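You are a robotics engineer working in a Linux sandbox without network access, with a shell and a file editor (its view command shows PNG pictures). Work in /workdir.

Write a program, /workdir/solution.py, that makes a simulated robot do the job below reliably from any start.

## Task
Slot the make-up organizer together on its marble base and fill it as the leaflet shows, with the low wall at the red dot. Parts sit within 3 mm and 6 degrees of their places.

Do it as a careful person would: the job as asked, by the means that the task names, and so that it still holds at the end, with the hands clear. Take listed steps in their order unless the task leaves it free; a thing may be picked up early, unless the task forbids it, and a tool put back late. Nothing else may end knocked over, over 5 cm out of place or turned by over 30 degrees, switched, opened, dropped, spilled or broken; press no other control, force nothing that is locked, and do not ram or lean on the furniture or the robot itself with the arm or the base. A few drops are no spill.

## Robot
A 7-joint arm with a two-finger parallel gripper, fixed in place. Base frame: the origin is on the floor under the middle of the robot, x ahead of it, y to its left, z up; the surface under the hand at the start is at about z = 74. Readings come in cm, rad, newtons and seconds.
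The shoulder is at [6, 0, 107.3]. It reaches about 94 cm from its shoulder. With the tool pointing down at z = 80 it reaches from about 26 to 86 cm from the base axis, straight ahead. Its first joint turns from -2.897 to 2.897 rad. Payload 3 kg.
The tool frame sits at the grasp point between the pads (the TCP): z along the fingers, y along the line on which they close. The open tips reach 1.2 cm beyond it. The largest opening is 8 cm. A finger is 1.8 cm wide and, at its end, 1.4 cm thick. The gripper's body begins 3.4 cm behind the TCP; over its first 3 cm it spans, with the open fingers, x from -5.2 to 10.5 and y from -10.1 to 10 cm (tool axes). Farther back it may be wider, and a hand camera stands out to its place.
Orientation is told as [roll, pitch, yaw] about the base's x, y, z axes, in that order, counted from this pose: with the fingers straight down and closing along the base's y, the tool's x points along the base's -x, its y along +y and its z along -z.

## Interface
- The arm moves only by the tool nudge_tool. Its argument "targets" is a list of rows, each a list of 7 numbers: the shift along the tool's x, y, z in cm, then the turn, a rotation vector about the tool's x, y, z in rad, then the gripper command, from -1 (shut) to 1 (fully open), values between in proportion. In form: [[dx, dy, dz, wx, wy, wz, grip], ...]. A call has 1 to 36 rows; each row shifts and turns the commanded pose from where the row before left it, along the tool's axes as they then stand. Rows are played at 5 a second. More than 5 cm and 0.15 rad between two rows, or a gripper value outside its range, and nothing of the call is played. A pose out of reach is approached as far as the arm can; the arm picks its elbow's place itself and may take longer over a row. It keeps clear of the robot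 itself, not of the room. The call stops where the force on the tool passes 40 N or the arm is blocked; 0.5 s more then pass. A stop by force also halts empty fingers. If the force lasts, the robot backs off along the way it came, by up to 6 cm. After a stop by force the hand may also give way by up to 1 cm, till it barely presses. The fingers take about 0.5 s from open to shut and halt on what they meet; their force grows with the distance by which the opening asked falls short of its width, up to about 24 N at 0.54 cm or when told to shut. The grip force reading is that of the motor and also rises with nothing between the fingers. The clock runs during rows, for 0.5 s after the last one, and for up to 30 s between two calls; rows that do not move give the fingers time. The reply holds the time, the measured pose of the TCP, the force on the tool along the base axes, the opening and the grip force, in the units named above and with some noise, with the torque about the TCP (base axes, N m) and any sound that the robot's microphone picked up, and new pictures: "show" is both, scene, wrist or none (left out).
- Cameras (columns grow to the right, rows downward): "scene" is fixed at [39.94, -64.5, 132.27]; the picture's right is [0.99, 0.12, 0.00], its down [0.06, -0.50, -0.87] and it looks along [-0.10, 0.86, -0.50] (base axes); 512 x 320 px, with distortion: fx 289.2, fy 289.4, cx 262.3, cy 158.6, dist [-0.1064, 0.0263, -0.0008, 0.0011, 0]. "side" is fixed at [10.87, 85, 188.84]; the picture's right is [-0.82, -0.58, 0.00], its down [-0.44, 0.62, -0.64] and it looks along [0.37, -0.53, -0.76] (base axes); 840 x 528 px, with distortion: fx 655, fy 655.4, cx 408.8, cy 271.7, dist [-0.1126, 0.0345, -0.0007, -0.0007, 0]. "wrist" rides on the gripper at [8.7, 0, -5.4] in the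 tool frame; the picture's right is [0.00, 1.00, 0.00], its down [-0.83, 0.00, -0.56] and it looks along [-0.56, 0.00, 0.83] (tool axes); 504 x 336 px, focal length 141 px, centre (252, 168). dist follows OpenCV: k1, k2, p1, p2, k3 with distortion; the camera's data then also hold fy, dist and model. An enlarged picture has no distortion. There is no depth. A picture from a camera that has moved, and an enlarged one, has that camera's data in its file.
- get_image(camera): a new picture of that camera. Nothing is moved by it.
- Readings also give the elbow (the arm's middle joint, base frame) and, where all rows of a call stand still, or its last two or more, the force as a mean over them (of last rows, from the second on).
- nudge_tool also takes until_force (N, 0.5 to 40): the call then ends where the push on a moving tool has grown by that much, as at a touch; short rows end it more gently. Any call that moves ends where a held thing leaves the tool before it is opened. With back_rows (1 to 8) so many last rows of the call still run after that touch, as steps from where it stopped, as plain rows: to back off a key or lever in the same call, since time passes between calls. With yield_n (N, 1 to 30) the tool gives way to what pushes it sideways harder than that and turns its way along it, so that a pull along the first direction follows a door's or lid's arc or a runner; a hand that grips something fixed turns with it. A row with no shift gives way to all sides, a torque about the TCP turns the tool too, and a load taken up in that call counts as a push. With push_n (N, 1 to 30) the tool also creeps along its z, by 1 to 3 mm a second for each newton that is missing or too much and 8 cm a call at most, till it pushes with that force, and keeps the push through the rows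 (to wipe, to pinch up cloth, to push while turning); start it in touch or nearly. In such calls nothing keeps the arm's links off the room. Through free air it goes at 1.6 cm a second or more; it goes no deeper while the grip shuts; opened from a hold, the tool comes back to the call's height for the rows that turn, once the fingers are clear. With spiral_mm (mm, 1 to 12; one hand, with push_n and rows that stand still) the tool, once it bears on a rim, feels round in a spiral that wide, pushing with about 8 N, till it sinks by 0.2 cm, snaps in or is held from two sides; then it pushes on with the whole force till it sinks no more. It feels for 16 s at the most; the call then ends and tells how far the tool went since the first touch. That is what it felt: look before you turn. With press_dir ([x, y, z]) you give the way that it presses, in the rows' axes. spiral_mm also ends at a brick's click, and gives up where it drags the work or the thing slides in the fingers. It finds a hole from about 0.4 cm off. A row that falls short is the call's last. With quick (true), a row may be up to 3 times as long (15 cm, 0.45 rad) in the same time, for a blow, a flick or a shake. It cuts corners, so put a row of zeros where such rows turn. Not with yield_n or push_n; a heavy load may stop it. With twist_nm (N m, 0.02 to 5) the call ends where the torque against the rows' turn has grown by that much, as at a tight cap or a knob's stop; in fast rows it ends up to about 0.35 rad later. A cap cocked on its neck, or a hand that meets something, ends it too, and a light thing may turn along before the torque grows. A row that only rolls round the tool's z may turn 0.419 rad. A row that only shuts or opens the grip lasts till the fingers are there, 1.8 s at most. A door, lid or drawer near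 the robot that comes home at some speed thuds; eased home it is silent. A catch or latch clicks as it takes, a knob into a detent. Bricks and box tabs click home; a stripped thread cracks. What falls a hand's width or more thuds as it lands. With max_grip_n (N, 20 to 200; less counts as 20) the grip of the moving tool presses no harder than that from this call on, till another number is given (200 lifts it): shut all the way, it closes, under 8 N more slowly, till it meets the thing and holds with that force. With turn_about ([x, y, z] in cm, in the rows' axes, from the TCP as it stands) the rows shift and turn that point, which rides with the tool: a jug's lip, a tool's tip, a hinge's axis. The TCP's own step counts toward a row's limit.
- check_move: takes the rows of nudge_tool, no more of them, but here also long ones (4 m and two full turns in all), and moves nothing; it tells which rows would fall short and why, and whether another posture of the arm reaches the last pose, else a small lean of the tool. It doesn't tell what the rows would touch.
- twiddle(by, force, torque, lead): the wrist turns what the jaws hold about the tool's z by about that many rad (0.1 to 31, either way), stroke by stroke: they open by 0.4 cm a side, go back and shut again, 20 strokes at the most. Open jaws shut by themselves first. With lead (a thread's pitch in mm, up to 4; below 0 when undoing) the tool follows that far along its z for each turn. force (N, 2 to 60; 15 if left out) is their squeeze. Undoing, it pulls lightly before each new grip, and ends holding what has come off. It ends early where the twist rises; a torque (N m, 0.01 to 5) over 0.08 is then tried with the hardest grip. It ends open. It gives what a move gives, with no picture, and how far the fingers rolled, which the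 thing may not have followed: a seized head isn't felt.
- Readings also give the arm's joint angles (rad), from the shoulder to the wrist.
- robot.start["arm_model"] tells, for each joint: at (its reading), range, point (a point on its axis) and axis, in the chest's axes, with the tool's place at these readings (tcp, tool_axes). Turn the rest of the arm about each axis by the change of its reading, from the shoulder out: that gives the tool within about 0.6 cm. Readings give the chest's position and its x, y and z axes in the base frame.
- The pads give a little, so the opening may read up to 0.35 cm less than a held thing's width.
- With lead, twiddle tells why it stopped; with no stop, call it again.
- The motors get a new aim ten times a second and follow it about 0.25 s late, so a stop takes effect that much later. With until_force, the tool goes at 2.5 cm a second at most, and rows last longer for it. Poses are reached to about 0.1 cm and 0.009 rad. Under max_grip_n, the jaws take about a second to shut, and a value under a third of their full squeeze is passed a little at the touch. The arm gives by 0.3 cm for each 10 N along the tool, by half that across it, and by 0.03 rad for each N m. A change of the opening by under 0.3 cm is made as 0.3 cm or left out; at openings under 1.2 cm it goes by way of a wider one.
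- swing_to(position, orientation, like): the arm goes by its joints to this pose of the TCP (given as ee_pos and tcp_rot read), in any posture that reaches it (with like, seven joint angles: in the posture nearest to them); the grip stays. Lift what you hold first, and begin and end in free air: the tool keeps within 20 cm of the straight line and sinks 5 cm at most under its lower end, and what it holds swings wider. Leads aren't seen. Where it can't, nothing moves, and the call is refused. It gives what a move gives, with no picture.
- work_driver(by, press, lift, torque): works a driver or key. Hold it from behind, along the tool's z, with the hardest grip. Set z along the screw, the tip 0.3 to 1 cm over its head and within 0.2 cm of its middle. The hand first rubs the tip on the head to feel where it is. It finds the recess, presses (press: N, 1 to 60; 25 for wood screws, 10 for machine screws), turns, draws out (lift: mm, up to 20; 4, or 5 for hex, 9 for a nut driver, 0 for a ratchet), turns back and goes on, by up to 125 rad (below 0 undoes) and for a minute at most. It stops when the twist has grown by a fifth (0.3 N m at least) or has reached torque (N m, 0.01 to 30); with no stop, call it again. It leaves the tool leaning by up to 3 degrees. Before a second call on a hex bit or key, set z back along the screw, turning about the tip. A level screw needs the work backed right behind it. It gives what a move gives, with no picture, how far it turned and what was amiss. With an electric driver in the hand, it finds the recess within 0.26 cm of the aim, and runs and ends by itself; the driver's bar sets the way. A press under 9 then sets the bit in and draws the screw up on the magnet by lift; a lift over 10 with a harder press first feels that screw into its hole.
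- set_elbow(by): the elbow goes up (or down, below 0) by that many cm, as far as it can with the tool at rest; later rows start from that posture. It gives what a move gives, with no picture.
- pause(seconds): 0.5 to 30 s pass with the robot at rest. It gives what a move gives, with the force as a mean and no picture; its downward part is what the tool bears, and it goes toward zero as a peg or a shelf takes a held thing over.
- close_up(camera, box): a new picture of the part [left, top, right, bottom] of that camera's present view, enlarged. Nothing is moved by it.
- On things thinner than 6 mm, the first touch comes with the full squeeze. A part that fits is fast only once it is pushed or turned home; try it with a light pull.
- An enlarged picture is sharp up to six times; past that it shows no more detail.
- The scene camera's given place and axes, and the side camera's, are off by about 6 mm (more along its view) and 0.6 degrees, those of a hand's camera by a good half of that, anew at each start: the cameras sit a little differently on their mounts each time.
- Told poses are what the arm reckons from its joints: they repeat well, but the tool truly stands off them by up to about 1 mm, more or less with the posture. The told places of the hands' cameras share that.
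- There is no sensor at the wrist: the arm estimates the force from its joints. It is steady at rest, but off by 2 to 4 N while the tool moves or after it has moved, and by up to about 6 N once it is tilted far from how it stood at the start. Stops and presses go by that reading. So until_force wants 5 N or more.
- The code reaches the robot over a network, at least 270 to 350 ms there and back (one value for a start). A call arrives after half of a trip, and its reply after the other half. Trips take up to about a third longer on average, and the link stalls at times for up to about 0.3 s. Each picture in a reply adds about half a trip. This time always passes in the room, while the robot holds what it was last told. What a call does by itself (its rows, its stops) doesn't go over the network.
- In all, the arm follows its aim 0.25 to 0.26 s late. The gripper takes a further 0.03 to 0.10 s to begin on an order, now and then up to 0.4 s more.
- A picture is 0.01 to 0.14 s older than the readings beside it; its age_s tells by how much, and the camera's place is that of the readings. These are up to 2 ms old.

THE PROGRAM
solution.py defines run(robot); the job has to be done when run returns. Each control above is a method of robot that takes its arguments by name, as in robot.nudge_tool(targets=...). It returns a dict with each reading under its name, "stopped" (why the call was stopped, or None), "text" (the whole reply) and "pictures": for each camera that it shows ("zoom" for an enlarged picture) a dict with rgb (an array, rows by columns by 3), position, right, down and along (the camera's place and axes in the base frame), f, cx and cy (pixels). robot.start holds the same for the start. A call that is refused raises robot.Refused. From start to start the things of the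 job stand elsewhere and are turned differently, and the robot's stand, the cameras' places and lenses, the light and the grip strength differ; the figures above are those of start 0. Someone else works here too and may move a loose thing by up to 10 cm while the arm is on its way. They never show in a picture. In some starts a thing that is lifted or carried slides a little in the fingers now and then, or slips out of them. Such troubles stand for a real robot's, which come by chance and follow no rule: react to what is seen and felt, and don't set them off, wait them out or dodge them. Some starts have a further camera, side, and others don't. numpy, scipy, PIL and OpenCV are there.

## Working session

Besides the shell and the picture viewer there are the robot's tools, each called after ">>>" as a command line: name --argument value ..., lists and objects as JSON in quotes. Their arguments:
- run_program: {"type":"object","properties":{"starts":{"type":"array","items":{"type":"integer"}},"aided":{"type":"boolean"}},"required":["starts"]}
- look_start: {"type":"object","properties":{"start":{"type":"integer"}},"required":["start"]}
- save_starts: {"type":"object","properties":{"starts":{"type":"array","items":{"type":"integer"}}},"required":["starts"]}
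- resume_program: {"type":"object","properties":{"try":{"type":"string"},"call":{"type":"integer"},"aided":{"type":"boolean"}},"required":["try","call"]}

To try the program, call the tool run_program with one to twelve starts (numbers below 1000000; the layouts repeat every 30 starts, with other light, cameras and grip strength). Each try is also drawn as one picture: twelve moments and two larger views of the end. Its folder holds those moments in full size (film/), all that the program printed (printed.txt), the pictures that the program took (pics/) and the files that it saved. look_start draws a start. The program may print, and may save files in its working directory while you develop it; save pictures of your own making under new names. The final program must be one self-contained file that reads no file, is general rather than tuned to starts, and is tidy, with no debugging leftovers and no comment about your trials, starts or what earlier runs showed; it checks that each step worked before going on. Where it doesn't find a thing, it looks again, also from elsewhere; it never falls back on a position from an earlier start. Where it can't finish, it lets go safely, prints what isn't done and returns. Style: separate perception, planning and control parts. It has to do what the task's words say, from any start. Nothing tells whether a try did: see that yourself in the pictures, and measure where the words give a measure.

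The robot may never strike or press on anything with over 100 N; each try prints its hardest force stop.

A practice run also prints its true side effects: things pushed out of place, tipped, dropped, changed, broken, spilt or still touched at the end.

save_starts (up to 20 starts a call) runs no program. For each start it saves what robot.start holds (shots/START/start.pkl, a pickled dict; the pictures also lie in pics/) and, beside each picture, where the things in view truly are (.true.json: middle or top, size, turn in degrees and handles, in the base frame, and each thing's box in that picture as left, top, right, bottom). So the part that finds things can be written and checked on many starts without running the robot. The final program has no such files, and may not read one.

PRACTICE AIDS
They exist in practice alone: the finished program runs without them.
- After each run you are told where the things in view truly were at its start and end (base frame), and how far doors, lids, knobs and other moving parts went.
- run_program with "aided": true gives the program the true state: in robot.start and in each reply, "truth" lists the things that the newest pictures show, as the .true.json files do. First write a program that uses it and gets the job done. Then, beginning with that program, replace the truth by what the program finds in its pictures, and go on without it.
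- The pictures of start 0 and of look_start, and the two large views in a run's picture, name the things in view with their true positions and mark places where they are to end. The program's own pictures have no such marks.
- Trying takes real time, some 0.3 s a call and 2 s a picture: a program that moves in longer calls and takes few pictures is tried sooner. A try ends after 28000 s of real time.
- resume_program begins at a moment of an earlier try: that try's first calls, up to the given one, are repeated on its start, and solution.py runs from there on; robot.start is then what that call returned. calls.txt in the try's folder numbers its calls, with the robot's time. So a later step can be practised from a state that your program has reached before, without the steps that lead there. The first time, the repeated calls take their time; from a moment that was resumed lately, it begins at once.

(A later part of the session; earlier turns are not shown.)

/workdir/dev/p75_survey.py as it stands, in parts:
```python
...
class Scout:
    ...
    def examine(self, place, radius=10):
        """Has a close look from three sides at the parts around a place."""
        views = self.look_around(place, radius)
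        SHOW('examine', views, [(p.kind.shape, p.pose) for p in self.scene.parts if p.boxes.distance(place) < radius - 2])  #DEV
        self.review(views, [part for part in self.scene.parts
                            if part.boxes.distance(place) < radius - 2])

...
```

>>> run_program --starts '[204,205,206,207,208,209,183,186,194,181,187,192]'

```text
start 204: the program ran to its end; ended at 1498 s after 887 calls; force stops 0; side effects: none; picture: runs/021_start204/film.png
truly, at the start (base frame, cm): low white wall middle [68.9, 37.0, 77.0], turned -90.0 degrees; medium white wall middle [73.1, 37.0, 77.7], turned -90.0 degrees; tall white wall middle [77.3, 37.0, 78.4], turned -90.0 degrees; sloped pink wall middle [64.7, 37.0, 78.2], turned -90.0 degrees; sloped pink wall middle [60.5, 37.0, 78.2], turned -90.0 degrees; sloped pink wall middle [56.3, 37.0, 78.2], turned -90.0 degrees; sloped pink wall middle [52.1, 37.0, 78.2], turned -90.0 degrees; dark brush holder middle [60.7, -9.8, 78.5], turned -61.0 degrees; dark brush holder middle [66.6, -17.8, 78.5], turned 16.0 degrees; square foundation bottle middle [63.2, -38.6, 79.6], turned -137.0 degrees; pale lipstick holder middle [46.8, -1.5, 77.1], turned 81.0 degrees; pale lipstick holder middle [39.5, -17.6, 76.7], turned -171.0 degrees; pale lipstick holder middle [86.5, -18.7, 76.7], turned -17.0 degrees; square red lipstick middle [58.0, -26.2, 78.5], turned 41.0 degrees; square orange lipstick middle [38.9, 17.0, 77.7], turned 122.0 degrees; square purple lipstick middle [71.5, -6.3, 78.5], turned 1.0 degrees
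truly, at the end (base frame, cm): low white wall middle [58.3, 10.9, 77.7], turned -90.0 degrees; medium white wall middle [63.8, 11.0, 78.4], turned -90.0 degrees; tall white wall middle [69.3, 11.0, 79.1], turned -90.0 degrees; sloped pink wall middle [63.8, 19.2, 79.7], turned 0.0 degrees; sloped pink wall middle [63.8, 13.7, 79.7], turned 0.0 degrees; sloped pink wall middle [63.8, 8.2, 79.7], turned 0.0 degrees; sloped pink wall middle [63.8, 2.7, 79.7], turned 0.0 degrees; dark brush holder middle [66.5, 16.5, 80.3], turned 90.0 degrees; dark brush holder middle [66.6, 5.4, 80.3], turned 180.0 degrees; square foundation bottle middle [66.5, 11.0, 82.2], turned -90.0 degrees; pale lipstick holder middle [61.1, 5.4, 79.3], turned -90.0 degrees; pale lipstick holder middle [61.0, 16.5, 79.3], turned 0.0 degrees; pale lipstick holder middle [61.1, 11.0, 79.3], turned 0.0 degrees; square red lipstick middle [61.0, 16.5, 82.7], turned 90.0 degrees; square orange lipstick middle [61.2, 11.0, 82.7], turned 90.0 degrees; square purple lipstick middle [61.2, 5.4, 82.7], turned -90.0 degrees
1081 the pale holder slipped out of the fingers
The organizer is assembled and filled.

start 205: the program ran to its end; ended at 1418 s after 800 calls; force stops 0; side effects: none; picture: runs/021_start205/film.png
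truly, at the start (base frame, cm): low white wall middle [68.9, 47.0, 77.0], turned -90.0 degrees; medium white wall middle [73.1, 47.0, 77.7], turned -90.0 degrees; tall white wall middle [77.3, 47.0, 78.4], turned -90.0 degrees; sloped pink wall middle [64.7, 47.0, 78.2], turned -90.0 degrees; sloped pink wall middle [60.5, 47.0, 78.2], turned -90.0 degrees; sloped pink wall middle [56.3, 47.0, 78.2], turned -90.0 degrees; sloped pink wall middle [52.1, 47.0, 78.2], turned -90.0 degrees; dark brush holder middle [58.2, 3.1, 78.5], turned -174.0 degrees; dark brush holder middle [93.5, -3.7, 77.7], turned -172.0 degrees; square foundation bottle middle [67.1, -9.8, 80.4], turned -173.0 degrees; pale lipstick holder middle [43.3, 31.2, 76.7], turned -164.0 degrees; pale lipstick holder middle [76.6, 20.7, 77.5], turned 94.0 degrees; pale lipstick holder middle [46.7, 15.2, 77.1], turned 8.0 degrees; square red lipstick middle [78.2, -25.5, 77.7], turned -172.0 degrees; square orange lipstick middle [43.7, -4.4, 75.0], turned 10.0 degrees; square purple lipstick middle [76.0, -0.9, 78.5], turned 90.0 degrees
truly, at the end (base frame, cm): low white wall middle [58.2, 21.0, 77.7], turned -90.0 degrees; medium white wall middle [63.7, 21.0, 78.4], turned -90.0 degrees; tall white wall middle [69.2, 21.0, 79.1], turned -90.0 degrees; sloped pink wall middle [63.7, 29.3, 79.7], turned 0.0 degrees; sloped pink wall middle [63.7, 23.8, 79.7], turned 0.0 degrees; sloped pink wall middle [63.7, 18.3, 79.7], turned 0.0 degrees; sloped pink wall middle [63.7, 12.8, 79.7], turned 0.0 degrees; dark brush holder middle [66.5, 26.5, 80.3], turned 0.0 degrees; dark brush holder middle [66.5, 15.5, 80.3], turned 0.0 degrees; square foundation bottle middle [66.5, 21.1, 82.2], turned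 -90.0 degrees; pale lipstick holder middle [61.0, 15.5, 79.3], turned 0.0 degrees; pale lipstick holder middle [60.9, 21.0, 79.3], turned 90.0 degrees; pale lipstick holder middle [61.0, 26.5, 79.3], turned -180.0 degrees; square red lipstick middle [61.0, 26.5, 82.7], turned -90.0 degrees; square orange lipstick middle [60.9, 21.1, 82.7], turned 0.0 degrees; square purple lipstick middle [65.3, 2.2, 76.1], turned 82.0 degrees
697 the dark holder isn't as it was
1169 the purple lipstick slipped out of the fingers
1227 there is no way to bring the purple lipstick to its place
1257 there is no way to bring the purple lipstick to its place
1286 there is no way to bring the purple lipstick to its place
1317 there is no way to bring the purple lipstick to its place
1350 there is no way to bring the purple lipstick to its place
1384 there is no way to bring the purple lipstick to its place
1413 there is no way to bring the purple lipstick to its place
Stopped: there is no way to bring the purple lipstick to its place.
Not done: purple lipstick, teal brush, yellow brush

start 206: the program ran to its end; ended at 1592 s after 940 calls; force stops 0; side effects: none; picture: runs/021_start206/film.png
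truly, at the start (base frame, cm): low white wall middle [68.9, 32.0, 77.0], turned -90.0 degrees; medium white wall middle [73.1, 32.0, 77.7], turned -90.0 degrees; tall white wall middle [77.3, 32.0, 78.4], turned -90.0 degrees; sloped pink wall middle [64.7, 32.0, 78.2], turned -90.0 degrees; sloped pink wall middle [60.5, 32.0, 78.2], turned -90.0 degrees; sloped pink wall middle [56.3, 32.0, 78.2], turned -90.0 degrees; sloped pink wall middle [52.1, 32.0, 78.2], turned -90.0 degrees; dark brush holder middle [43.2, 1.0, 77.7], turned -149.0 degrees; dark brush holder middle [50.2, -34.9, 78.2], turned -28.0 degrees; square foundation bottle middle [73.7, -34.9, 80.1], turned -127.0 degrees; pale lipstick holder middle [53.6, -11.9, 77.5], turned 63.0 degrees; pale lipstick holder middle [84.4, -18.4, 76.7], turned -51.0 degrees; pale lipstick holder middle [70.1, -11.7, 77.5], turned 61.0 degrees; square red lipstick middle [39.6, -13.4, 77.7], turned 129.0 degrees; square orange lipstick middle [30.7, -11.2, 77.7], turned -110.0 degrees; square purple lipstick middle [62.8, -21.3, 78.5], turned -32.0 degrees
truly, at the end (base frame, cm): low white wall middle [58.2, 6.0, 77.7], turned -90.0 degrees; medium white wall middle [63.7, 6.0, 78.4], turned -90.0 degrees; tall white wall middle [69.2, 6.0, 79.1], turned -90.0 degrees; sloped pink wall middle [63.8, 14.3, 79.7], turned 0.0 degrees; sloped pink wall middle [63.7, 8.8, 79.7], turned 0.0 degrees; sloped pink wall middle [63.7, 3.2, 79.7], turned 0.0 degrees; sloped pink wall middle [63.7, -2.2, 79.7], turned 0.0 degrees; dark brush holder middle [66.5, 11.5, 80.3], turned 0.0 degrees; dark brush holder middle [66.5, 0.5, 80.3], turned 90.0 degrees; square foundation bottle middle [66.4, 6.0, 82.2], turned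 90.0 degrees; pale lipstick holder middle [61.0, 11.5, 79.3], turned 90.0 degrees; pale lipstick holder middle [61.0, 6.0, 79.3], turned 0.0 degrees; pale lipstick holder middle [61.0, 0.5, 79.3], turned 0.0 degrees; square red lipstick middle [61.1, 11.5, 82.7], turned 0.0 degrees; square orange lipstick middle [61.1, 6.1, 82.7], turned -90.0 degrees; square purple lipstick middle [61.1, 0.5, 82.7], turned 90.0 degrees
570 the dark holder slipped out of the fingers
741 the bottle slipped out of the fingers
1254 the orange lipstick slipped out of the fingers
The organizer is assembled and filled.

start 207: the program ran to its end; ended at 1385 s after 833 calls; force stops 0; side effects: none; picture: runs/021_start207/film.png
truly, at the start (base frame, cm): low white wall middle [73.9, 42.0, 77.0], turned -90.0 degrees; medium white wall middle [78.1, 42.0, 77.7], turned -90.0 degrees; tall white wall middle [82.3, 42.0, 78.4], turned -90.0 degrees; sloped pink wall middle [69.7, 42.0, 78.2], turned -90.0 degrees; sloped pink wall middle [65.5, 42.0, 78.2], turned -90.0 degrees; sloped pink wall middle [61.3, 42.0, 78.2], turned -90.0 degrees; sloped pink wall middle [57.1, 42.0, 78.2], turned -90.0 degrees; dark brush holder middle [75.1, -18.6, 78.5], turned -36.0 degrees; dark brush holder middle [52.3, 15.4, 78.2], turned 96.0 degrees; square foundation bottle middle [67.0, -18.6, 80.4], turned 119.0 degrees; pale lipstick holder middle [89.0, -10.2, 76.7], turned -6.0 degrees; pale lipstick holder middle [86.6, -30.9, 76.7], turned -161.0 degrees; pale lipstick holder middle [67.9, -26.9, 76.7], turned -95.0 degrees; square red lipstick middle [59.2, -20.2, 78.5], turned 9.0 degrees; square orange lipstick middle [79.3, 2.5, 78.5], turned -44.0 degrees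; square purple lipstick middle [71.1, -0.1, 78.5], turned -60.0 degrees
truly, at the end (base frame, cm): low white wall middle [63.2, 16.0, 77.7], turned 90.0 degrees; medium white wall middle [68.7, 16.0, 78.4], turned -90.0 degrees; tall white wall middle [74.3, 16.0, 79.1], turned -90.0 degrees; sloped pink wall middle [68.7, 24.2, 79.7], turned 0.0 degrees; sloped pink wall middle [68.7, 18.8, 79.7], turned 0.0 degrees; sloped pink wall middle [68.7, 13.3, 79.7], turned 0.0 degrees; sloped pink wall middle [68.7, 7.8, 79.7], turned 0.0 degrees; dark brush holder middle [71.5, 10.5, 80.3], turned -90.0 degrees; dark brush holder middle [71.6, 21.6, 80.3], turned -90.0 degrees; square foundation bottle middle [71.6, 16.1, 82.2], turned -180.0 degrees; pale lipstick holder middle [65.9, 16.1, 79.3], turned -180.0 degrees; pale lipstick holder middle [66.0, 10.5, 79.3], turned -179.0 degrees; pale lipstick holder middle [66.0, 21.5, 79.3], turned -1.0 degrees; square red lipstick middle [66.0, 21.6, 82.7], turned -91.0 degrees; square orange lipstick middle [65.9, 16.1, 82.7], turned 0.0 degrees; square purple lipstick middle [66.0, 10.5, 82.7], turned 1.0 degrees
The organizer is assembled and filled.

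start 208: the program ran to its end; ended at 1323 s after 791 calls; force stops 0; side effects: none; picture: runs/021_start208/film.png
truly, at the start (base frame, cm): low white wall middle [68.9, 27.0, 77.0], turned -90.0 degrees; medium white wall middle [73.1, 27.0, 77.7], turned -90.0 degrees; tall white wall middle [77.3, 27.0, 78.4], turned -90.0 degrees; sloped pink wall middle [64.7, 27.0, 78.2], turned -90.0 degrees; sloped pink wall middle [60.5, 27.0, 78.2], turned -90.0 degrees; sloped pink wall middle [56.3, 27.0, 78.2], turned -90.0 degrees; sloped pink wall middle [52.1, 27.0, 78.2], turned -90.0 degrees; dark brush holder middle [51.3, -7.1, 78.5], turned 163.0 degrees; dark brush holder middle [88.8, -29.0, 77.7], turned -167.0 degrees; square foundation bottle middle [36.8, -22.5, 79.6], turned -70.0 degrees; pale lipstick holder middle [68.6, -44.4, 76.7], turned 52.0 degrees; pale lipstick holder middle [81.1, -40.4, 77.1], turned 97.0 degrees; pale lipstick holder middle [50.4, -15.5, 77.5], turned -52.0 degrees; square red lipstick middle [51.6, -34.3, 78.5], turned -123.0 degrees; square orange lipstick middle [45.3, -32.6, 77.7], turned -116.0 degrees; square purple lipstick middle [43.1, -10.5, 77.7], turned 120.0 degrees
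truly, at the end (base frame, cm): low white wall middle [58.2, 1.0, 77.7], turned 90.0 degrees; medium white wall middle [63.7, 1.0, 78.4], turned 90.0 degrees; tall white wall middle [69.2, 1.0, 79.1], turned 90.0 degrees; sloped pink wall middle [63.8, 9.3, 79.7], turned 0.0 degrees; sloped pink wall middle [63.7, 3.8, 79.7], turned 0.0 degrees; sloped pink wall middle [63.7, -1.7, 79.7], turned 0.0 degrees; sloped pink wall middle [63.7, -7.2, 79.7], turned 0.0 degrees; dark brush holder middle [66.5, 6.6, 80.3], turned -90.0 degrees; dark brush holder middle [66.5, -4.5, 80.3], turned -180.0 degrees; square foundation bottle middle [66.5, 1.0, 82.2], turned 0.0 degrees; pale lipstick holder middle [60.9, -4.5, 79.3], turned 90.0 degrees; pale lipstick holder middle [61.0, 1.0, 79.3], turned -1.0 degrees; pale lipstick holder middle [61.1, 6.4, 79.3], turned 180.0 degrees; square red lipstick middle [61.1, 6.5, 82.7], turned 90.0 degrees; square orange lipstick middle [61.0, 1.0, 82.7], turned 90.0 degrees; square purple lipstick middle [61.0, -4.5, 82.7], turned 90.0 degrees
The organizer is assembled and filled.

start 209: the program ran to its end; ended at 1292 s after 781 calls; force stops 0; side effects: none; picture: runs/021_start209/film.png
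truly, at the start (base frame, cm): low white wall middle [68.9, 47.0, 77.0], turned -90.0 degrees; medium white wall middle [73.1, 47.0, 77.7], turned -90.0 degrees; tall white wall middle [77.3, 47.0, 78.4], turned -90.0 degrees; sloped pink wall middle [64.7, 47.0, 78.2], turned -90.0 degrees; sloped pink wall middle [60.5, 47.0, 78.2], turned -90.0 degrees; sloped pink wall middle [56.3, 47.0, 78.2], turned -90.0 degrees; sloped pink wall middle [52.1, 47.0, 78.2], turned -90.0 degrees; dark brush holder middle [50.7, 10.5, 78.5], turned -124.0 degrees; dark brush holder middle [75.4, 5.4, 78.5], turned -9.0 degrees; square foundation bottle middle [37.0, 1.4, 79.6], turned -99.0 degrees; pale lipstick holder middle [55.8, -10.4, 77.5], turned -53.0 degrees; pale lipstick holder middle [42.0, -18.1, 76.7], turned -139.0 degrees; pale lipstick holder middle [67.5, -14.2, 77.5], turned 67.0 degrees; square red lipstick middle [43.8, 1.5, 77.7], turned -103.0 degrees; square orange lipstick middle [41.6, 33.7, 77.7], turned 60.0 degrees; square purple lipstick middle [60.4, -24.3, 77.7], turned -140.0 degrees
truly, at the end (base frame, cm): low white wall middle [58.2, 21.0, 77.7], turned -90.0 degrees; medium white wall middle [63.7, 21.0, 78.4], turned -90.0 degrees; tall white wall middle [69.2, 21.0, 79.1], turned -90.0 degrees; sloped pink wall middle [63.7, 29.3, 79.7], turned 0.0 degrees; sloped pink wall middle [63.7, 23.7, 79.7], turned 0.0 degrees; sloped pink wall middle [63.6, 18.2, 79.7], turned 0.0 degrees; sloped pink wall middle [63.6, 12.7, 79.7], turned 0.0 degrees; dark brush holder middle [66.5, 26.5, 80.3], turned 0.0 degrees; dark brush holder middle [66.4, 15.5, 80.3], turned -90.0 degrees; square foundation bottle middle [66.3, 21.1, 82.2],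 turned 0.0 degrees; pale lipstick holder middle [60.9, 15.5, 79.3], turned -179.0 degrees; pale lipstick holder middle [60.9, 26.5, 79.3], turned 90.0 degrees; pale lipstick holder middle [60.9, 21.1, 79.3], turned 89.0 degrees; square red lipstick middle [61.0, 26.6, 82.7], turned -90.0 degrees; square orange lipstick middle [60.9, 21.0, 82.7], turned 179.0 degrees; square purple lipstick middle [60.9, 15.6, 82.7], turned 91.0 degrees
439 the pink wall slipped out of the fingers
1076 the purple lipstick slipped out of the fingers
The organizer is assembled and filled.

start 183: the program ran to its end; ended at 1311 s after 787 calls; force stops 0; side effects: none; picture: runs/021_start183/film.png
truly, at the start (base frame, cm): low white wall middle [73.9, 47.0, 77.0], turned -90.0 degrees; medium white wall middle [78.1, 47.0, 77.7], turned -90.0 degrees; tall white wall middle [82.3, 47.0, 78.4], turned -90.0 degrees; sloped pink wall middle [69.7, 47.0, 78.2], turned -90.0 degrees; sloped pink wall middle [65.5, 47.0, 78.2], turned -90.0 degrees; sloped pink wall middle [61.3, 47.0, 78.2], turned -90.0 degrees; sloped pink wall middle [57.1, 47.0, 78.2], turned -90.0 degrees; dark brush holder middle [79.6, -25.0, 77.7], turned -129.0 degrees; dark brush holder middle [81.5, 1.9, 78.5], turned 101.0 degrees; square foundation bottle middle [44.3, -7.6, 79.6], turned 6.0 degrees; pale lipstick holder middle [56.2, 20.2, 77.5], turned 66.0 degrees; pale lipstick holder middle [41.3, 14.7, 76.7], turned -77.0 degrees; pale lipstick holder middle [62.8, -4.3, 77.5], turned -111.0 degrees; square red lipstick middle [46.0, 8.3, 77.7], turned -23.0 degrees; square orange lipstick middle [50.5, 0.2, 75.0], turned 89.0 degrees; square purple lipstick middle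 [64.5, 6.4, 78.5], turned -44.0 degrees
truly, at the end (base frame, cm): low white wall middle [63.2, 21.0, 77.7], turned 90.0 degrees; medium white wall middle [68.7, 21.0, 78.4], turned -90.0 degrees; tall white wall middle [74.2, 21.1, 79.1], turned -90.0 degrees; sloped pink wall middle [68.7, 29.3, 79.7], turned 0.0 degrees; sloped pink wall middle [68.7, 23.8, 79.7], turned 0.0 degrees; sloped pink wall middle [68.7, 18.3, 79.7], turned 0.0 degrees; sloped pink wall middle [68.7, 12.8, 79.7], turned 0.0 degrees; dark brush holder middle [71.5, 15.5, 80.3], turned -180.0 degrees; dark brush holder middle [71.5, 26.5, 80.3], turned 180.0 degrees; square foundation bottle middle [71.5, 21.0, 82.2], turned 90.0 degrees; pale lipstick holder middle [66.0, 15.5, 79.3], turned 180.0 degrees; pale lipstick holder middle [66.0, 26.5, 79.3], turned 0.0 degrees; pale lipstick holder middle [65.9, 21.1, 79.3], turned 0.0 degrees; square red lipstick middle [66.1, 26.5, 82.7], turned 0.0 degrees; square orange lipstick middle [65.8, 21.1, 82.7], turned -90.0 degrees; square purple lipstick middle [66.0, 15.5, 82.7], turned 89.0 degrees
The organizer is assembled and filled.

start 186: the program ran to its end; ended at 1671 s after 993 calls; force stops 0; side effects: none; picture: runs/021_start186/film.png
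truly, at the start (base frame, cm): low white wall middle [73.9, 32.0, 77.0], turned -90.0 degrees; medium white wall middle [78.1, 32.0, 77.7], turned -90.0 degrees; tall white wall middle [82.3, 32.0, 78.4], turned -90.0 degrees; sloped pink wall middle [69.7, 32.0, 78.2], turned -90.0 degrees; sloped pink wall middle [65.5, 32.0, 78.2], turned -90.0 degrees; sloped pink wall middle [61.3, 32.0, 78.2], turned -90.0 degrees; sloped pink wall middle [57.1, 32.0, 78.2], turned -90.0 degrees; dark brush holder middle [69.2, -38.0, 77.7], turned 156.0 degrees; dark brush holder middle [41.3, -0.9, 77.7], turned 61.0 degrees; square foundation bottle middle [82.6, -43.4, 76.4], turned -95.0 degrees; pale lipstick holder middle [69.9, -21.1, 77.5], turned -173.0 degrees; pale lipstick holder middle [63.0, -22.1, 77.5], turned 6.0 degrees; pale lipstick holder middle [53.3, -0.7, 77.4], turned -65.0 degrees; square red lipstick middle [56.8, -30.9, 78.5], turned 93.0 degrees; square orange lipstick middle [55.8, -22.7, 78.5], turned -20.0 degrees; square purple lipstick middle [91.2, -22.9, 77.7], turned 122.0 degrees
truly, at the end (base frame, cm): low white wall middle [63.2, 6.0, 77.7], turned -90.0 degrees; medium white wall middle [68.7, 6.0, 78.4], turned -90.0 degrees; tall white wall middle [74.2, 6.0, 79.1], turned -90.0 degrees; sloped pink wall middle [68.7, 14.3, 79.7], turned 0.0 degrees; sloped pink wall middle [68.6, 8.8, 79.7], turned 0.0 degrees; sloped pink wall middle [68.6, 3.2, 79.7], turned 0.0 degrees; sloped pink wall middle [68.6, -2.3, 79.7], turned 0.0 degrees; dark brush holder middle [71.5, 0.4, 80.3], turned 89.0 degrees; dark brush holder middle [71.5, 11.4, 80.3], turned -90.0 degrees; square foundation bottle middle [71.4, 5.9, 82.2], turned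 -89.0 degrees; pale lipstick holder middle [65.9, 0.5, 79.3], turned -91.0 degrees; pale lipstick holder middle [66.0, 6.0, 79.3], turned 180.0 degrees; pale lipstick holder middle [66.0, 11.5, 79.3], turned 90.0 degrees; square red lipstick middle [66.0, 11.5, 82.7], turned 89.0 degrees; square orange lipstick middle [66.0, 6.0, 82.7], turned -90.0 degrees; square purple lipstick middle [66.0, 0.5, 82.7], turned 90.0 degrees
643 the dark holder could not be gripped
The organizer is assembled and filled.

start 194: the program ran to its end; ended at 1424 s after 836 calls; force stops 0; side effects: none; picture: runs/021_start194/film.png
truly, at the start (base frame, cm): low white wall middle [73.9, 32.0, 77.0], turned -90.0 degrees; medium white wall middle [78.1, 32.0, 77.7], turned -90.0 degrees; tall white wall middle [82.3, 32.0, 78.4], turned -90.0 degrees; sloped pink wall middle [69.7, 32.0, 78.2], turned -90.0 degrees; sloped pink wall middle [65.5, 32.0, 78.2], turned -90.0 degrees; sloped pink wall middle [61.3, 32.0, 78.2], turned -90.0 degrees; sloped pink wall middle [57.1, 32.0, 78.2], turned -90.0 degrees; dark brush holder middle [52.4, -27.1, 78.2], turned -89.0 degrees; dark brush holder middle [54.6, 7.5, 78.5], turned 7.0 degrees; square foundation bottle middle [45.2, -20.5, 76.4], turned 94.0 degrees; pale lipstick holder middle [70.0, -42.0, 76.7], turned -119.0 degrees; pale lipstick holder middle [91.8, -24.0, 76.7], turned 87.0 degrees; pale lipstick holder middle [62.8, -20.9, 77.5], turned 16.0 degrees; square red lipstick middle [62.8, -37.8, 77.7], turned -6.0 degrees; square orange lipstick middle [82.5, -3.7, 78.5], turned 127.0 degrees; square purple lipstick middle [47.8, -4.1, 77.7], turned 27.0 degrees
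truly, at the end (base frame, cm): low white wall middle [63.2, 6.0, 77.7], turned -90.0 degrees; medium white wall middle [68.7, 6.0, 78.4], turned -90.0 degrees; tall white wall middle [74.2, 6.0, 79.1], turned -90.0 degrees; sloped pink wall middle [68.8, 14.2, 79.7], turned 0.0 degrees; sloped pink wall middle [68.7, 8.7, 79.7], turned 0.0 degrees; sloped pink wall middle [68.7, 3.2, 79.7], turned 0.0 degrees; sloped pink wall middle [68.7, -2.2, 79.7], turned 0.0 degrees; dark brush holder middle [71.5, 0.5, 80.3], turned 90.0 degrees; dark brush holder middle [71.6, 11.4, 80.3], turned 0.0 degrees; square foundation bottle middle [71.5, 6.0, 82.2], turned 1.0 degrees; pale lipstick holder middle [66.1, 0.6, 79.3], turned -90.0 degrees; pale lipstick holder middle [66.0, 6.0, 79.3], turned 91.0 degrees; pale lipstick holder middle [66.1, 11.5, 79.3], turned -180.0 degrees; square red lipstick middle [66.1, 11.5, 82.7], turned 91.0 degrees; square orange lipstick middle [66.0, 6.0, 82.7], turned 1.0 degrees; square purple lipstick middle [66.1, 0.5, 82.7], turned 0.0 degrees
The organizer is assembled and filled.

start 181: the program ran to its end; ended at 1534 s after 912 calls; force stops 0; side effects: none; picture: runs/021_start181/film.png
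truly, at the start (base frame, cm): low white wall middle [68.9, 27.0, 77.0], turned -90.0 degrees; medium white wall middle [73.1, 27.0, 77.7], turned -90.0 degrees; tall white wall middle [77.3, 27.0, 78.4], turned -90.0 degrees; sloped pink wall middle [64.7, 27.0, 78.2], turned -90.0 degrees; sloped pink wall middle [60.5, 27.0, 78.2], turned -90.0 degrees; sloped pink wall middle [56.3, 27.0, 78.2], turned -90.0 degrees; sloped pink wall middle [52.1, 27.0, 78.2], turned -90.0 degrees; dark brush holder middle [45.2, 12.4, 77.7], turned -139.0 degrees; dark brush holder middle [89.3, -26.9, 77.7], turned -123.0 degrees; square foundation bottle middle [34.9, -11.5, 79.6], turned -52.0 degrees; pale lipstick holder middle [46.8, -37.4, 77.1], turned -115.0 degrees; pale lipstick holder middle [67.2, -26.6, 77.5], turned 108.0 degrees; pale lipstick holder middle [69.3, -43.4, 76.7], turned -5.0 degrees; square red lipstick middle [75.6, -13.4, 78.5], turned -10.0 degrees; square orange lipstick middle [59.5, -47.3, 77.7], turned -59.0 degrees; square purple lipstick middle [76.0, -5.3, 78.5], turned -103.0 degrees
truly, at the end (base frame, cm): low white wall middle [58.2, 0.9, 77.7], turned 90.0 degrees; medium white wall middle [63.7, 0.9, 78.4], turned 90.0 degrees; tall white wall middle [69.2, 0.9, 79.1], turned 90.0 degrees; sloped pink wall middle [63.8, 9.2, 79.7], turned 0.0 degrees; sloped pink wall middle [63.8, 3.6, 79.7], turned 0.0 degrees; sloped pink wall middle [63.8, -1.8, 79.7], turned 0.0 degrees; sloped pink wall middle [63.7, -7.3, 79.7], turned 0.0 degrees; dark brush holder middle [66.6, 6.3, 80.3], turned 0.0 degrees; dark brush holder middle [66.5, -4.6, 80.3], turned -90.0 degrees; square foundation bottle middle [66.5, 0.9, 82.2], turned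 90.0 degrees; pale lipstick holder middle [61.0, 6.4, 79.3], turned 90.0 degrees; pale lipstick holder middle [61.0, -4.6, 79.3], turned -90.0 degrees; pale lipstick holder middle [60.9, 0.9, 79.3], turned 180.0 degrees; square red lipstick middle [60.9, 6.5, 82.7], turned 179.0 degrees; square orange lipstick middle [61.0, 0.9, 82.7], turned 180.0 degrees; square purple lipstick middle [61.0, -4.5, 82.7], turned 90.0 degrees
1006 the pale holder slipped out of the fingers
1431 the yellow brush slipped out of the fingers
The organizer is assembled and filled.

start 187: the program ran to its end; ended at 1347 s after 804 calls; force stops 0; side effects: none; picture: runs/021_start187/film.png
truly, at the start (base frame, cm): low white wall middle [68.9, 37.0, 77.0], turned -90.0 degrees; medium white wall middle [73.1, 37.0, 77.7], turned -90.0 degrees; tall white wall middle [77.3, 37.0, 78.4], turned -90.0 degrees; sloped pink wall middle [64.7, 37.0, 78.2], turned -90.0 degrees; sloped pink wall middle [60.5, 37.0, 78.2], turned -90.0 degrees; sloped pink wall middle [56.3, 37.0, 78.2], turned -90.0 degrees; sloped pink wall middle [52.1, 37.0, 78.2], turned -90.0 degrees; dark brush holder middle [88.6, -17.3, 77.7], turned -169.0 degrees; dark brush holder middle [88.9, -27.0, 77.7], turned 12.0 degrees; square foundation bottle middle [62.8, -22.3, 80.4], turned 76.0 degrees; pale lipstick holder middle [41.6, -4.1, 76.7], turned -118.0 degrees; pale lipstick holder middle [54.2, -11.3, 77.5], turned -104.0 degrees; pale lipstick holder middle [56.6, -30.2, 77.1], turned 105.0 degrees; square red lipstick middle [62.8, -3.5, 78.5], turned -169.0 degrees; square orange lipstick middle [34.4, -25.1, 77.7], turned -32.0 degrees; square purple lipstick middle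 [67.3, -33.0, 77.7], turned -36.0 degrees
truly, at the end (base frame, cm): low white wall middle [58.2, 11.0, 77.7], turned -90.0 degrees; medium white wall middle [63.8, 11.0, 78.4], turned -90.0 degrees; tall white wall middle [69.3, 11.0, 79.1], turned -90.0 degrees; sloped pink wall middle [63.7, 19.3, 79.7], turned 0.0 degrees; sloped pink wall middle [63.7, 13.8, 79.7], turned 0.0 degrees; sloped pink wall middle [63.7, 8.2, 79.7], turned 0.0 degrees; sloped pink wall middle [63.7, 2.7, 79.7], turned 0.0 degrees; dark brush holder middle [66.7, 16.5, 80.3], turned -180.0 degrees; dark brush holder middle [66.7, 5.4, 80.3], turned 0.0 degrees; square foundation bottle middle [66.7, 10.9, 82.2], turned -180.0 degrees; pale lipstick holder middle [61.1, 16.6, 79.3], turned 90.0 degrees; pale lipstick holder middle [61.1, 5.5, 79.3], turned 90.0 degrees; pale lipstick holder middle [60.9, 11.1, 81.3], turned -90.0 degrees; square red lipstick middle [61.1, 16.6, 82.7], turned -90.0 degrees; square orange lipstick middle [53.2, -16.1, 75.8], turned -47.0 degrees; square purple lipstick middle [67.3, -33.0, 77.7], turned -36.0 degrees
1137 the orange lipstick has shifted too far in the fingers
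1229 there is no way to bring the pale holder to its place
1245 there is no way to bring the pale holder to its place
1261 there is no way to bring the pale holder to its place
1277 there is no way to bring the pale holder to its place
1293 there is no way to bring the pale holder to its place
1311 there is no way to bring the pale holder to its place
1327 there is no way to bring the pale holder to its place
1342 there is no way to bring the pale holder to its place
Stopped: there is no way to bring the pale holder to its place.
Not done: pale holder, orange lipstick, purple lipstick, teal brush, yellow brush

start 192: the program ran to its end; ended at 1435 s after 843 calls; force stops 0; side effects: none; picture: runs/021_start192/film.png
truly, at the start (base frame, cm): low white wall middle [68.9, 32.0, 77.0], turned -90.0 degrees; medium white wall middle [73.1, 32.0, 77.7], turned -90.0 degrees; tall white wall middle [77.3, 32.0, 78.4], turned -90.0 degrees; sloped pink wall middle [64.7, 32.0, 78.2], turned -90.0 degrees; sloped pink wall middle [60.5, 32.0, 78.2], turned -90.0 degrees; sloped pink wall middle [56.3, 32.0, 78.2], turned -90.0 degrees; sloped pink wall middle [52.1, 32.0, 78.2], turned -90.0 degrees; dark brush holder middle [47.7, 16.3, 78.2], turned -5.0 degrees; dark brush holder middle [68.5, -14.0, 78.5], turned -112.0 degrees; square foundation bottle middle [66.2, -38.5, 79.6], turned 147.0 degrees; pale lipstick holder middle [68.1, -27.9, 77.5], turned 156.0 degrees; pale lipstick holder middle [48.0, -29.8, 77.3], turned -72.0 degrees; pale lipstick holder middle [85.2, -25.5, 76.7], turned -132.0 degrees; square red lipstick middle [54.5, -17.8, 78.5], turned 134.0 degrees; square orange lipstick middle [75.6, 5.4, 78.5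], turned 113.0 degrees; square purple lipstick middle [42.4, -27.2, 77.7], turned 127.0 degrees
truly, at the end (base frame, cm): low white wall middle [58.2, 6.0, 77.7], turned -90.0 degrees; medium white wall middle [63.7, 6.0, 78.4], turned -90.0 degrees; tall white wall middle [69.2, 6.1, 79.1], turned -90.0 degrees; sloped pink wall middle [63.6, 14.3, 79.7], turned 0.0 degrees; sloped pink wall middle [63.7, 8.8, 79.7], turned 0.0 degrees; sloped pink wall middle [63.7, 3.3, 79.7], turned 0.0 degrees; sloped pink wall middle [63.8, -2.2, 79.7], turned 0.0 degrees; dark brush holder middle [66.5, 11.5, 80.3], turned -180.0 degrees; dark brush holder middle [66.5, 0.5, 80.3], turned 90.0 degrees; square foundation bottle middle [66.5, 6.1, 82.2], turned 90.0 degrees; pale lipstick holder middle [61.1, 0.6, 79.3], turned 180.0 degrees; pale lipstick holder middle [60.9, 11.5, 79.3], turned 90.0 degrees; pale lipstick holder middle [61.0, 6.1, 79.3], turned -90.0 degrees; square red lipstick middle [60.8, 11.6, 82.7], turned -180.0 degrees; square orange lipstick middle [61.1, 6.1, 82.7], turned 90.0 degrees; square purple lipstick middle [61.1, 0.6, 82.7], turned 0.0 degrees
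940 the pale holder isn't as it was
1270 the yellow brush has shifted too far in the fingers
The organizer is assembled and filled.
```

```bash
cd /workdir/runs/021_start187; grep -n -E '==|TROUBLE' log.txt | cut -c1-170 | tail -16; n=$(grep -n '== pale' log.txt | tail -1 | cut -d: -f1); sed -n "$n,\$p" log.txt | cut -c1-190 | head -90
```

```text
114: 728 == dark holder to seat  from [ 88.906 -26.975  77.694] to [66.419  5.47  80.171] pad [-0.15  0.    3.56] tilts 31 30 cost 8.3 0.7
126: 783 == bottle to seat  from [ 62.776 -22.271  80.436] to [66.389 10.969 82.075] pad [0.  0.  2.6] tilts 0 0 cost 0.0 0.0
137: 828 == pale holder to seat  from [41.548 -4.138 76.718] to [60.879 16.449 79.156] pad [0.078 0.    2.29 ] tilts 15 15 cost 0.8 1.0
149: 863 == pale holder to seat  from [ 54.156 -11.228  77.501] to [60.923  5.449 79.148] pad [-0.039  0.     2.297] tilts 7 8 cost 0.0 1.0
160: 915 == pale holder to seat  from [ 56.575 -30.116  77.117] to [60.901 10.949 79.152] pad [0.  0.  2.7] tilts 11 0 cost 0.1 2.3
178: 987 == red lipstick to seat  from [62.756 -3.414 78.575] to [60.865 16.447 82.556] pad [0.  0.  2.9] tilts 0 0 cost 0.0 0.0
190:1034 == orange lipstick to seat  from [ 34.416 -25.151  77.719] to [60.887 10.947 82.552] pad [-0.078  0.     2.89 ] tilts 14 15 cost 0.4 0.3
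217:1174 TROUBLE the orange lipstick has shifted too far in the fingers
240:1232 TROUBLE there is no way to bring the pale holder to its place
248:1242 TROUBLE there is no way to bring the pale holder to its place
257:1255 TROUBLE there is no way to bring the pale holder to its place
266:1266 TROUBLE there is no way to bring the pale holder to its place
274:1279 TROUBLE there is no way to bring the pale holder to its place
283:1292 TROUBLE there is no way to bring the pale holder to its place
291:1303 TROUBLE there is no way to bring the pale holder to its place
299:1314 TROUBLE there is no way to bring the pale holder to its place
 915 == pale holder to seat  from [ 56.575 -30.116  77.117] to [60.901 10.949 79.152] pad [0.  0.  2.7] tilts 11 0 cost 0.1 2.3
 920   pre c0.99 e0.91 [-0.089 -0.169 -0.074 -0.006 -0.005 -0.001]
 925   grip 4.72 33.3 [-0.1 -1.7  1.9] 0
 938   held firm 31.0 [ 0.049 -0.056  0.108  0.012] slid 31.0 [ 0.053 -0.057  0.107  0.015]
 941   assembly 0.72 [ 0.299  0.055  0.044  0.002 -0.    -0.012]
 949     down [0.09  0.04  2.397] [-2.1  0.1  6.4]
 950   short 2.40 drop 1.9
 958   held firm 31.4 [-0.016  0.011 -0.041  0.001] slid 31.5 [-0.017  0.012 -0.041  0.001]
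 961   assembly 0.71 [ 0.303  0.061  0.058  0.001  0.001 -0.012]
 968     down [0.09  0.01  2.432] [-1.8  0.2  5.8]
 969   short 2.43 drop 1.9
 975   held firm 33.3 [-0.018  0.004  0.004 -0.   ] slid 33.4 [-0.023  0.005  0.006 -0.001]
 977   assembly 0.72 [ 0.287  0.038  0.055  0.001  0.001 -0.012]
 980     down [-0.01  0.    2.15] [ 0.2 -1.  -0.5]
 982 stopped stopped in row 8: the force on the tool changed by as much as was asked; the commanded pose now lies on the row's line, as far along as the tool got [-0.8 -2.4 -0.7]
 983     down [ 0.02 -0.03  1.  ] [-1.2 -1.3 -2.2]
 983   short 0.60 drop 1.9
 987   done c0.98 e0.42 [ 0.077 -0.049 -0.031  0.01   0.001 -0.006]
 987 == red lipstick to seat  from [62.756 -3.414 78.575] to [60.865 16.447 82.556] pad [0.  0.  2.9] tilts 0 0 cost 0.0 0.0
 992   pre c1.00 e0.93 [ 0.127 -0.178 -0.141 -0.002 -0.004  0.03 ]
 996   grip 1.95 33.1 [-0.6 -1.7  3. ] 0
1009   held firm 19.9 [ 0.051 -0.026  0.102  0.006] slid 20.2 [ 0.04  -0.026  0.112  0.009]
1012   assembly 0.50 [ 0.242  0.071 -0.    -0.001  0.003  0.004]
1014   host c0.79 e0.84 [ 0.309  0.091 -0.007 -0.001  0.003  0.004]
1022     down [-0.02  -0.03   2.569] [ 1.1 -0.8  0.9]
1024     down [-0.02  -0.03   0.309] [ 2.  -1.7  1.1]
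1025     down [-0.03  -0.03   0.119] [ 2.5 -0.9  1.1]
1028     down [-0.01  -0.02   0.039] [ 2.7 -0.5  4.3]
1030   short 0.04 drop 0.0
1033   done c0.77 e0.97 [-0.075  0.053  0.025 -0.013  0.002  0.004]
1034 == orange lipstick to seat  from [ 34.416 -25.151  77.719] to [60.887 10.947 82.552] pad [-0.078  0.     2.89 ] tilts 14 15 cost 0.4 0.3
1038   pre c0.91 e0.96 [ 0.038  0.046 -0.22   0.004 -0.007 -0.01 ]
1042   grip 1.95 33.0 [-0.7 -2.5  2.3] 0
1057   held firm -1.8 [-0.021 -0.054  0.013 -0.003] slid 19.8 [-0.775 -0.013  0.005 -0.275]
1064   held firm 20.5 [ 0.012 -0.015  0.002 -0.004] slid 20.5 [ 0.016 -0.015 -0.001 -0.005]
1069   assembly 0.44 [ 0.374  0.075  0.038 -0.001  0.002 -0.003]
1070   host c0.00 e0.00 [ 0.378  0.086  0.042 -0.001  0.002 -0.003]
1080     down [-0.02   0.02   2.757] [-0.9  1.5  4.2]
1081   short 2.76 drop 0.0
1092   held firm -0.8 [-0.002  0.017 -0.081  0.002] slid 18.0 [-1.217  0.003 -0.254 -0.44 ]
1101   held firm 17.7 [ 0.002 -0.003 -0.01  -0.004] slid 18.3 [ 0.075 -0.006 -0.073 -0.022]
1105   assembly 0.44 [ 0.325  0.054  0.029  0.     0.    -0.002]
1106   host c0.93 e0.27 [ 0.268  0.038  0.034  0.     0.    -0.003]
1117     down [-0.01 -0.06  2.68] [-2.7  0.   4.2]
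1119   short 2.68 drop 0.0
1128   held firm 0.2 [ 0.018 -0.011  0.001 -0.004] slid 6.9 [-0.795  0.018 -0.828 -0.469]
1132   held firm 3.6 [-0.028  0.005 -0.009 -0.004] slid 7.7 [-0.076 -0.     0.064  0.011]
1135   assembly 0.32 [ 0.099  0.039 -0.004  0.    -0.001 -0.   ]
1135   host c0.77 e0.19 [ 0.07   0.084 -0.005 -3.141 -0.026 -0.015]
1148     down [-0.02  -0.03   2.601] [ 0.9 -1.2 -0.1]
1151 stopped stopped in row 6: the force on the tool changed by as much as was asked; the commanded pose now lies on the row's line, as far along as the tool got [-4.7 -3.1  2.5]
1153     down [-0.04   0.06   1.801] [-0.5 -0.8 -1.8]
1153   short 1.40 drop 0.0
1163   held firm 0.7 [ 0.071 -0.005  0.115 -0.007] slid 16.0 [-0.525 -0.015 -1.381 -0.487]
1171   held firm 15.9 [ 0.042 -0.002 -0.01  -0.002] slid 15.7 [ 0.075 -0.002 -0.021 -0.002]
1174   assembly 0.22 [-0.002 -0.009  0.094  0.001 -0.     0.004]
1174   host c0.66 e0.50 [ 0.035 -0.068  0.     0.     0.    -0.004]
1174 TROUBLE the orange lipstick has shifted too far in the fingers
1184     down [0.01  0.01  1.674] [-0.1 -1.7  1.3]
1186     down [-0.03   0.02   0.344] [-0.6 -1.9  0.4]
1189     down [0.    0.03  0.144] [-0.7 -2.3  2. ]
1191 stopped stopped in row 1: the force on the tool changed by as much as was asked; the commanded pose now lies on the row's line, as far along as the tool got [-2.7 -2.5  4.9]
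1193     down [0.    0.03  0.144] [-0.8 -2.3  1.6]
1197   lost orange lipstick [ 55.019 -17.947  78.345]
1206   review dark holder c0.96 e0.68 [ 0.197 -0.013  0.049 -0.     0.007  0.006]
1206   review dark holder c0.92 e0.77 [ 0.231 -0.076  0.079  0.003 -0.011 -0.001]
1206   review bottle c0.73 e0.66 [ 0.281 -0.024  0.082  0.009 -0.004 -0.014]
1206   review pale holder c0.87 e0.73 [ 0.187  0.083  0.091  0.003  0.006 -0.016]
1206   review pale holder c0.84 e0.37 [-0.073  0.079  0.033  3.124  0.035  0.045]
1206   unseated pale holder
1206   review red lipstick c0.87 e0.78 [ 0.138  0.117  0.128 -0.008  0.02   0.002]
1215   review purple lipstick c0.80 e0.74 [-0.037  0.038  0.084  0.001  0.003  0.012]
1216   found orange lipstick [ 53.166 -16.02   75.787] tilt 89 c0.85 e0.84
1223   review orange lipstick c0.89 e0.85 [-0.036  0.011  0.049 -0.032 -0.    -0.005]
1231   review dark holder c0.96 e0.71 [ 0.215 -0.028  0.077 -0.016 -0.005 -0.011]
1231   review dark holder c0.95 e0.73 [ 0.203 -0.059  0.105  0.001 -0.012  0.006]
1231   review bottle c0.72 e0.67 [ 0.279 -0.009  0.139  0.006 -0.02  -0.007]
1231   review pale holder c0.87 e0.72 [ 0.081  0.094  0.142  0.002  0.031 -0.015]
1232   review pale holder c0.93 e0.79 [ 0.008  0.038  2.028  0.017 -2.582  0.027]
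1232   review red lipstick c0.90 e0.74 [ 0.097  0.126  0.144 -0.01   0.024  0.015]
1232 TROUBLE there is no way to bring the pale holder to its place
1241   review dark holder c0.95 e0.71 [ 0.211 -0.085  0.079 -0.021 -0.008 -0.01 ]
1241   review dark holder c0.92 e0.73 [ 0.18  -0.067  0.103  0.    -0.009  0.001]
1241   review bottle c0.76 e0.68 [ 0.281 -0.049  0.14   0.002 -0.012 -0.005]
1242   review pale holder c0.92 e0.70 [ 0.169  0.086  0.112 -0.003  0.001  0.005]
1242   review pale holder c0.92 e0.78 [ 0.015 -0.005  0.003  0.009 -0.002  0.003]
1242   review red lipstick c0.93 e0.80 [ 0.187  0.167  0.106 -0.001 -0.005  0.002]
1242   review orange lipstick c0.74 e0.85 [ 0.147  0.068 -0.005  0.019  0.009 -0.005]
1242 TROUBLE there is no way to bring the pale holder to its place
1248   swing None [-0.377  0.002  0.382 -0.003 -0.013  0.007  0.01 ]
```

```bash
cd /workdir/runs/021_start205; n=$(grep -n '== purple' log.txt | tail -1 | cut -d: -f1); sed -n "$n,\$p" log.txt | cut -c1-190 | head -30; ls | tail -42 | tr '\n' ' '
```

```text
1118 == purple lipstick to seat  from [76.004 -0.849 78.43 ] to [60.816 15.561 82.591] pad [-0.115  0.     2.877] tilts 23 23 cost 1.2 0.6
1128   pre c0.97 e0.89 [ 0.003 -0.01  -0.028  0.006  0.01   0.017]
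1133   grip 1.94 36.8 [1.2 1.6 1.3] 0
1137   swing the held thing left the tool; the commanded pose is now the measured one [-0.026  0.331 -0.123 -0.508  0.311  0.398  0.463]
1137   lost purple lipstick [69.207  2.852 86.924]
1137 TROUBLE the purple lipstick slipped out of the fingers
1138   swing None [ 0.151 -0.001 -0.151 -0.001  0.004  0.001  0.001]
1145   review teal brush c0.96 e0.73 [-0.025  0.024 -0.101 -0.002 -0.006  0.001]
1145   review yellow brush c0.96 e0.70 [-0.04  -0.007  0.081 -0.012 -0.015  0.001]
1147   found purple lipstick [65.251  2.277 75.948] tilt 89 c0.90 e0.77
1155   review teal brush c0.96 e0.78 [-0.043 -0.011 -0.003  0.006  0.004  0.001]
1155   review yellow brush c0.91 e0.80 [-0.012 -0.012  0.032  0.004  0.001  0.001]
1156   review purple lipstick c0.86 e0.79 [-0.032 -0.024  0.124 -0.051 -0.014  0.001]
1195   review teal brush c0.96 e0.79 [ 0.034 -0.048  0.011 -0.007 -0.007  0.   ]
1195   review yellow brush c0.90 e0.75 [-0.026  0.015  0.016  0.008 -0.002  0.001]
1196   review purple lipstick c0.87 e0.80 [ 0.01   0.007  0.068 -0.021  0.005 -0.003]
1196 TROUBLE there is no way to bring the purple lipstick to its place
1226   review teal brush c0.96 e0.76 [-0.004  0.047 -0.042  0.004  0.004  0.002]
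1226   review yellow brush c0.92 e0.76 [ 0.012  0.01  -0.063 -0.01  -0.002 -0.001]
1227   review purple lipstick c0.88 e0.80 [-0.011  0.01  -0.124 -0.01   0.008  0.002]
1227 TROUBLE there is no way to bring the purple lipstick to its place
1261   review teal brush c0.95 e0.78 [-0.002 -0.009 -0.014  0.009  0.005 -0.   ]
1261   review yellow brush c0.92 e0.73 [ 0.016 -0.013  0.032  0.005  0.004  0.001]
1262   review purple lipstick c0.87 e0.81 [ 0.007 -0.02   0.071 -0.013 -0.003 -0.003]
1262 TROUBLE there is no way to bring the purple lipstick to its place
1297   review teal brush c0.96 e0.79 [ 0.043 -0.061  0.009 -0.011 -0.01  -0.   ]
1297   review yellow brush c0.90 e0.73 [ 0.005 -0.01  -0.014  0.001 -0.004  0.003]
1297   review purple lipstick c0.87 e0.80 [-0.012 -0.008  0.015 -0.007  0.009 -0.003]
1297 TROUBLE there is no way to bring the purple lipstick to its place
1335   review teal brush c0.97 e0.76 [-0.009  0.021 -0.016  0.007  0.008  0.   ]
v088_held.jpg v089_hover.jpg v090_hover.jpg v091_done.jpg v092_pre.jpg v093_held.jpg v094_hover.jpg v095_hover.jpg v096_done.jpg v097_pre.jpg v098_held.jpg v099_hover.jpg v100_hover.jpg v101_done.jpg v102_pre.jpg v103_search.jpg v104_search.jpg v105_search.jpg v106_examine.jpg v107_examine.jpg v108_examine.jpg v110_examine.jpg v111_examine.jpg v112_examine.jpg v114_examine.jpg v115_examine.jpg v116_examine.jpg v118_examine.jpg v119_examine.jpg v120_examine.jpg v122_examine.jpg v123_examine.jpg v124_examine.jpg v126_examine.jpg v127_examine.jpg v128_examine.jpg v130_examine.jpg v131_examine.jpg v132_examine.jpg v134_examine.jpg v135_examine.jpg v136_examine.jpg 
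```

```bash
cd /workdir; ls runs/021_start187 | grep -E '^v0(7|8|9)' | tr '\n' ' '; python3 - <<'E'
import cv2,numpy as np,glob
F=sorted(glob.glob('runs/021_start187/v*.jpg')); i=[k for k,f in enumerate(F) if 'done' in f][-2]
G=sorted(glob.glob('runs/021_start187/v*examine.jpg'))
fs=['runs/021_start205/v106_examine.jpg','runs/021_start205/v107_examine.jpg','runs/021_start205/v108_examine.jpg',F[i-2],F[i-1],F[i]]+G[-3:]
ims=[cv2.resize(cv2.imread(f),(504,336)) for f in fs]
cv2.imwrite('pics/a.png',np.vstack([np.hstack(ims[k:k+3]) for k in (0,3,6)]))
E
```

```text
v070_hover.jpg v071_held.jpg v072_hover.jpg v073_hover.jpg v074_done.jpg v075_pre.jpg v076_held.jpg v077_hover.jpg v078_hover.jpg v079_done.jpg v080_pre.jpg v081_held.jpg v082_held.jpg v083_hover.jpg v084_hover.jpg v085_held.jpg v086_held.jpg v087_hover.jpg v088_hover.jpg v089_held.jpg v090_held.jpg v091_hover.jpg v092_hover.jpg v093_held.jpg v094_held.jpg v095_hover.jpg v096_hover.jpg v097_examine.jpg v098_examine.jpg v099_examine.jpg 
```

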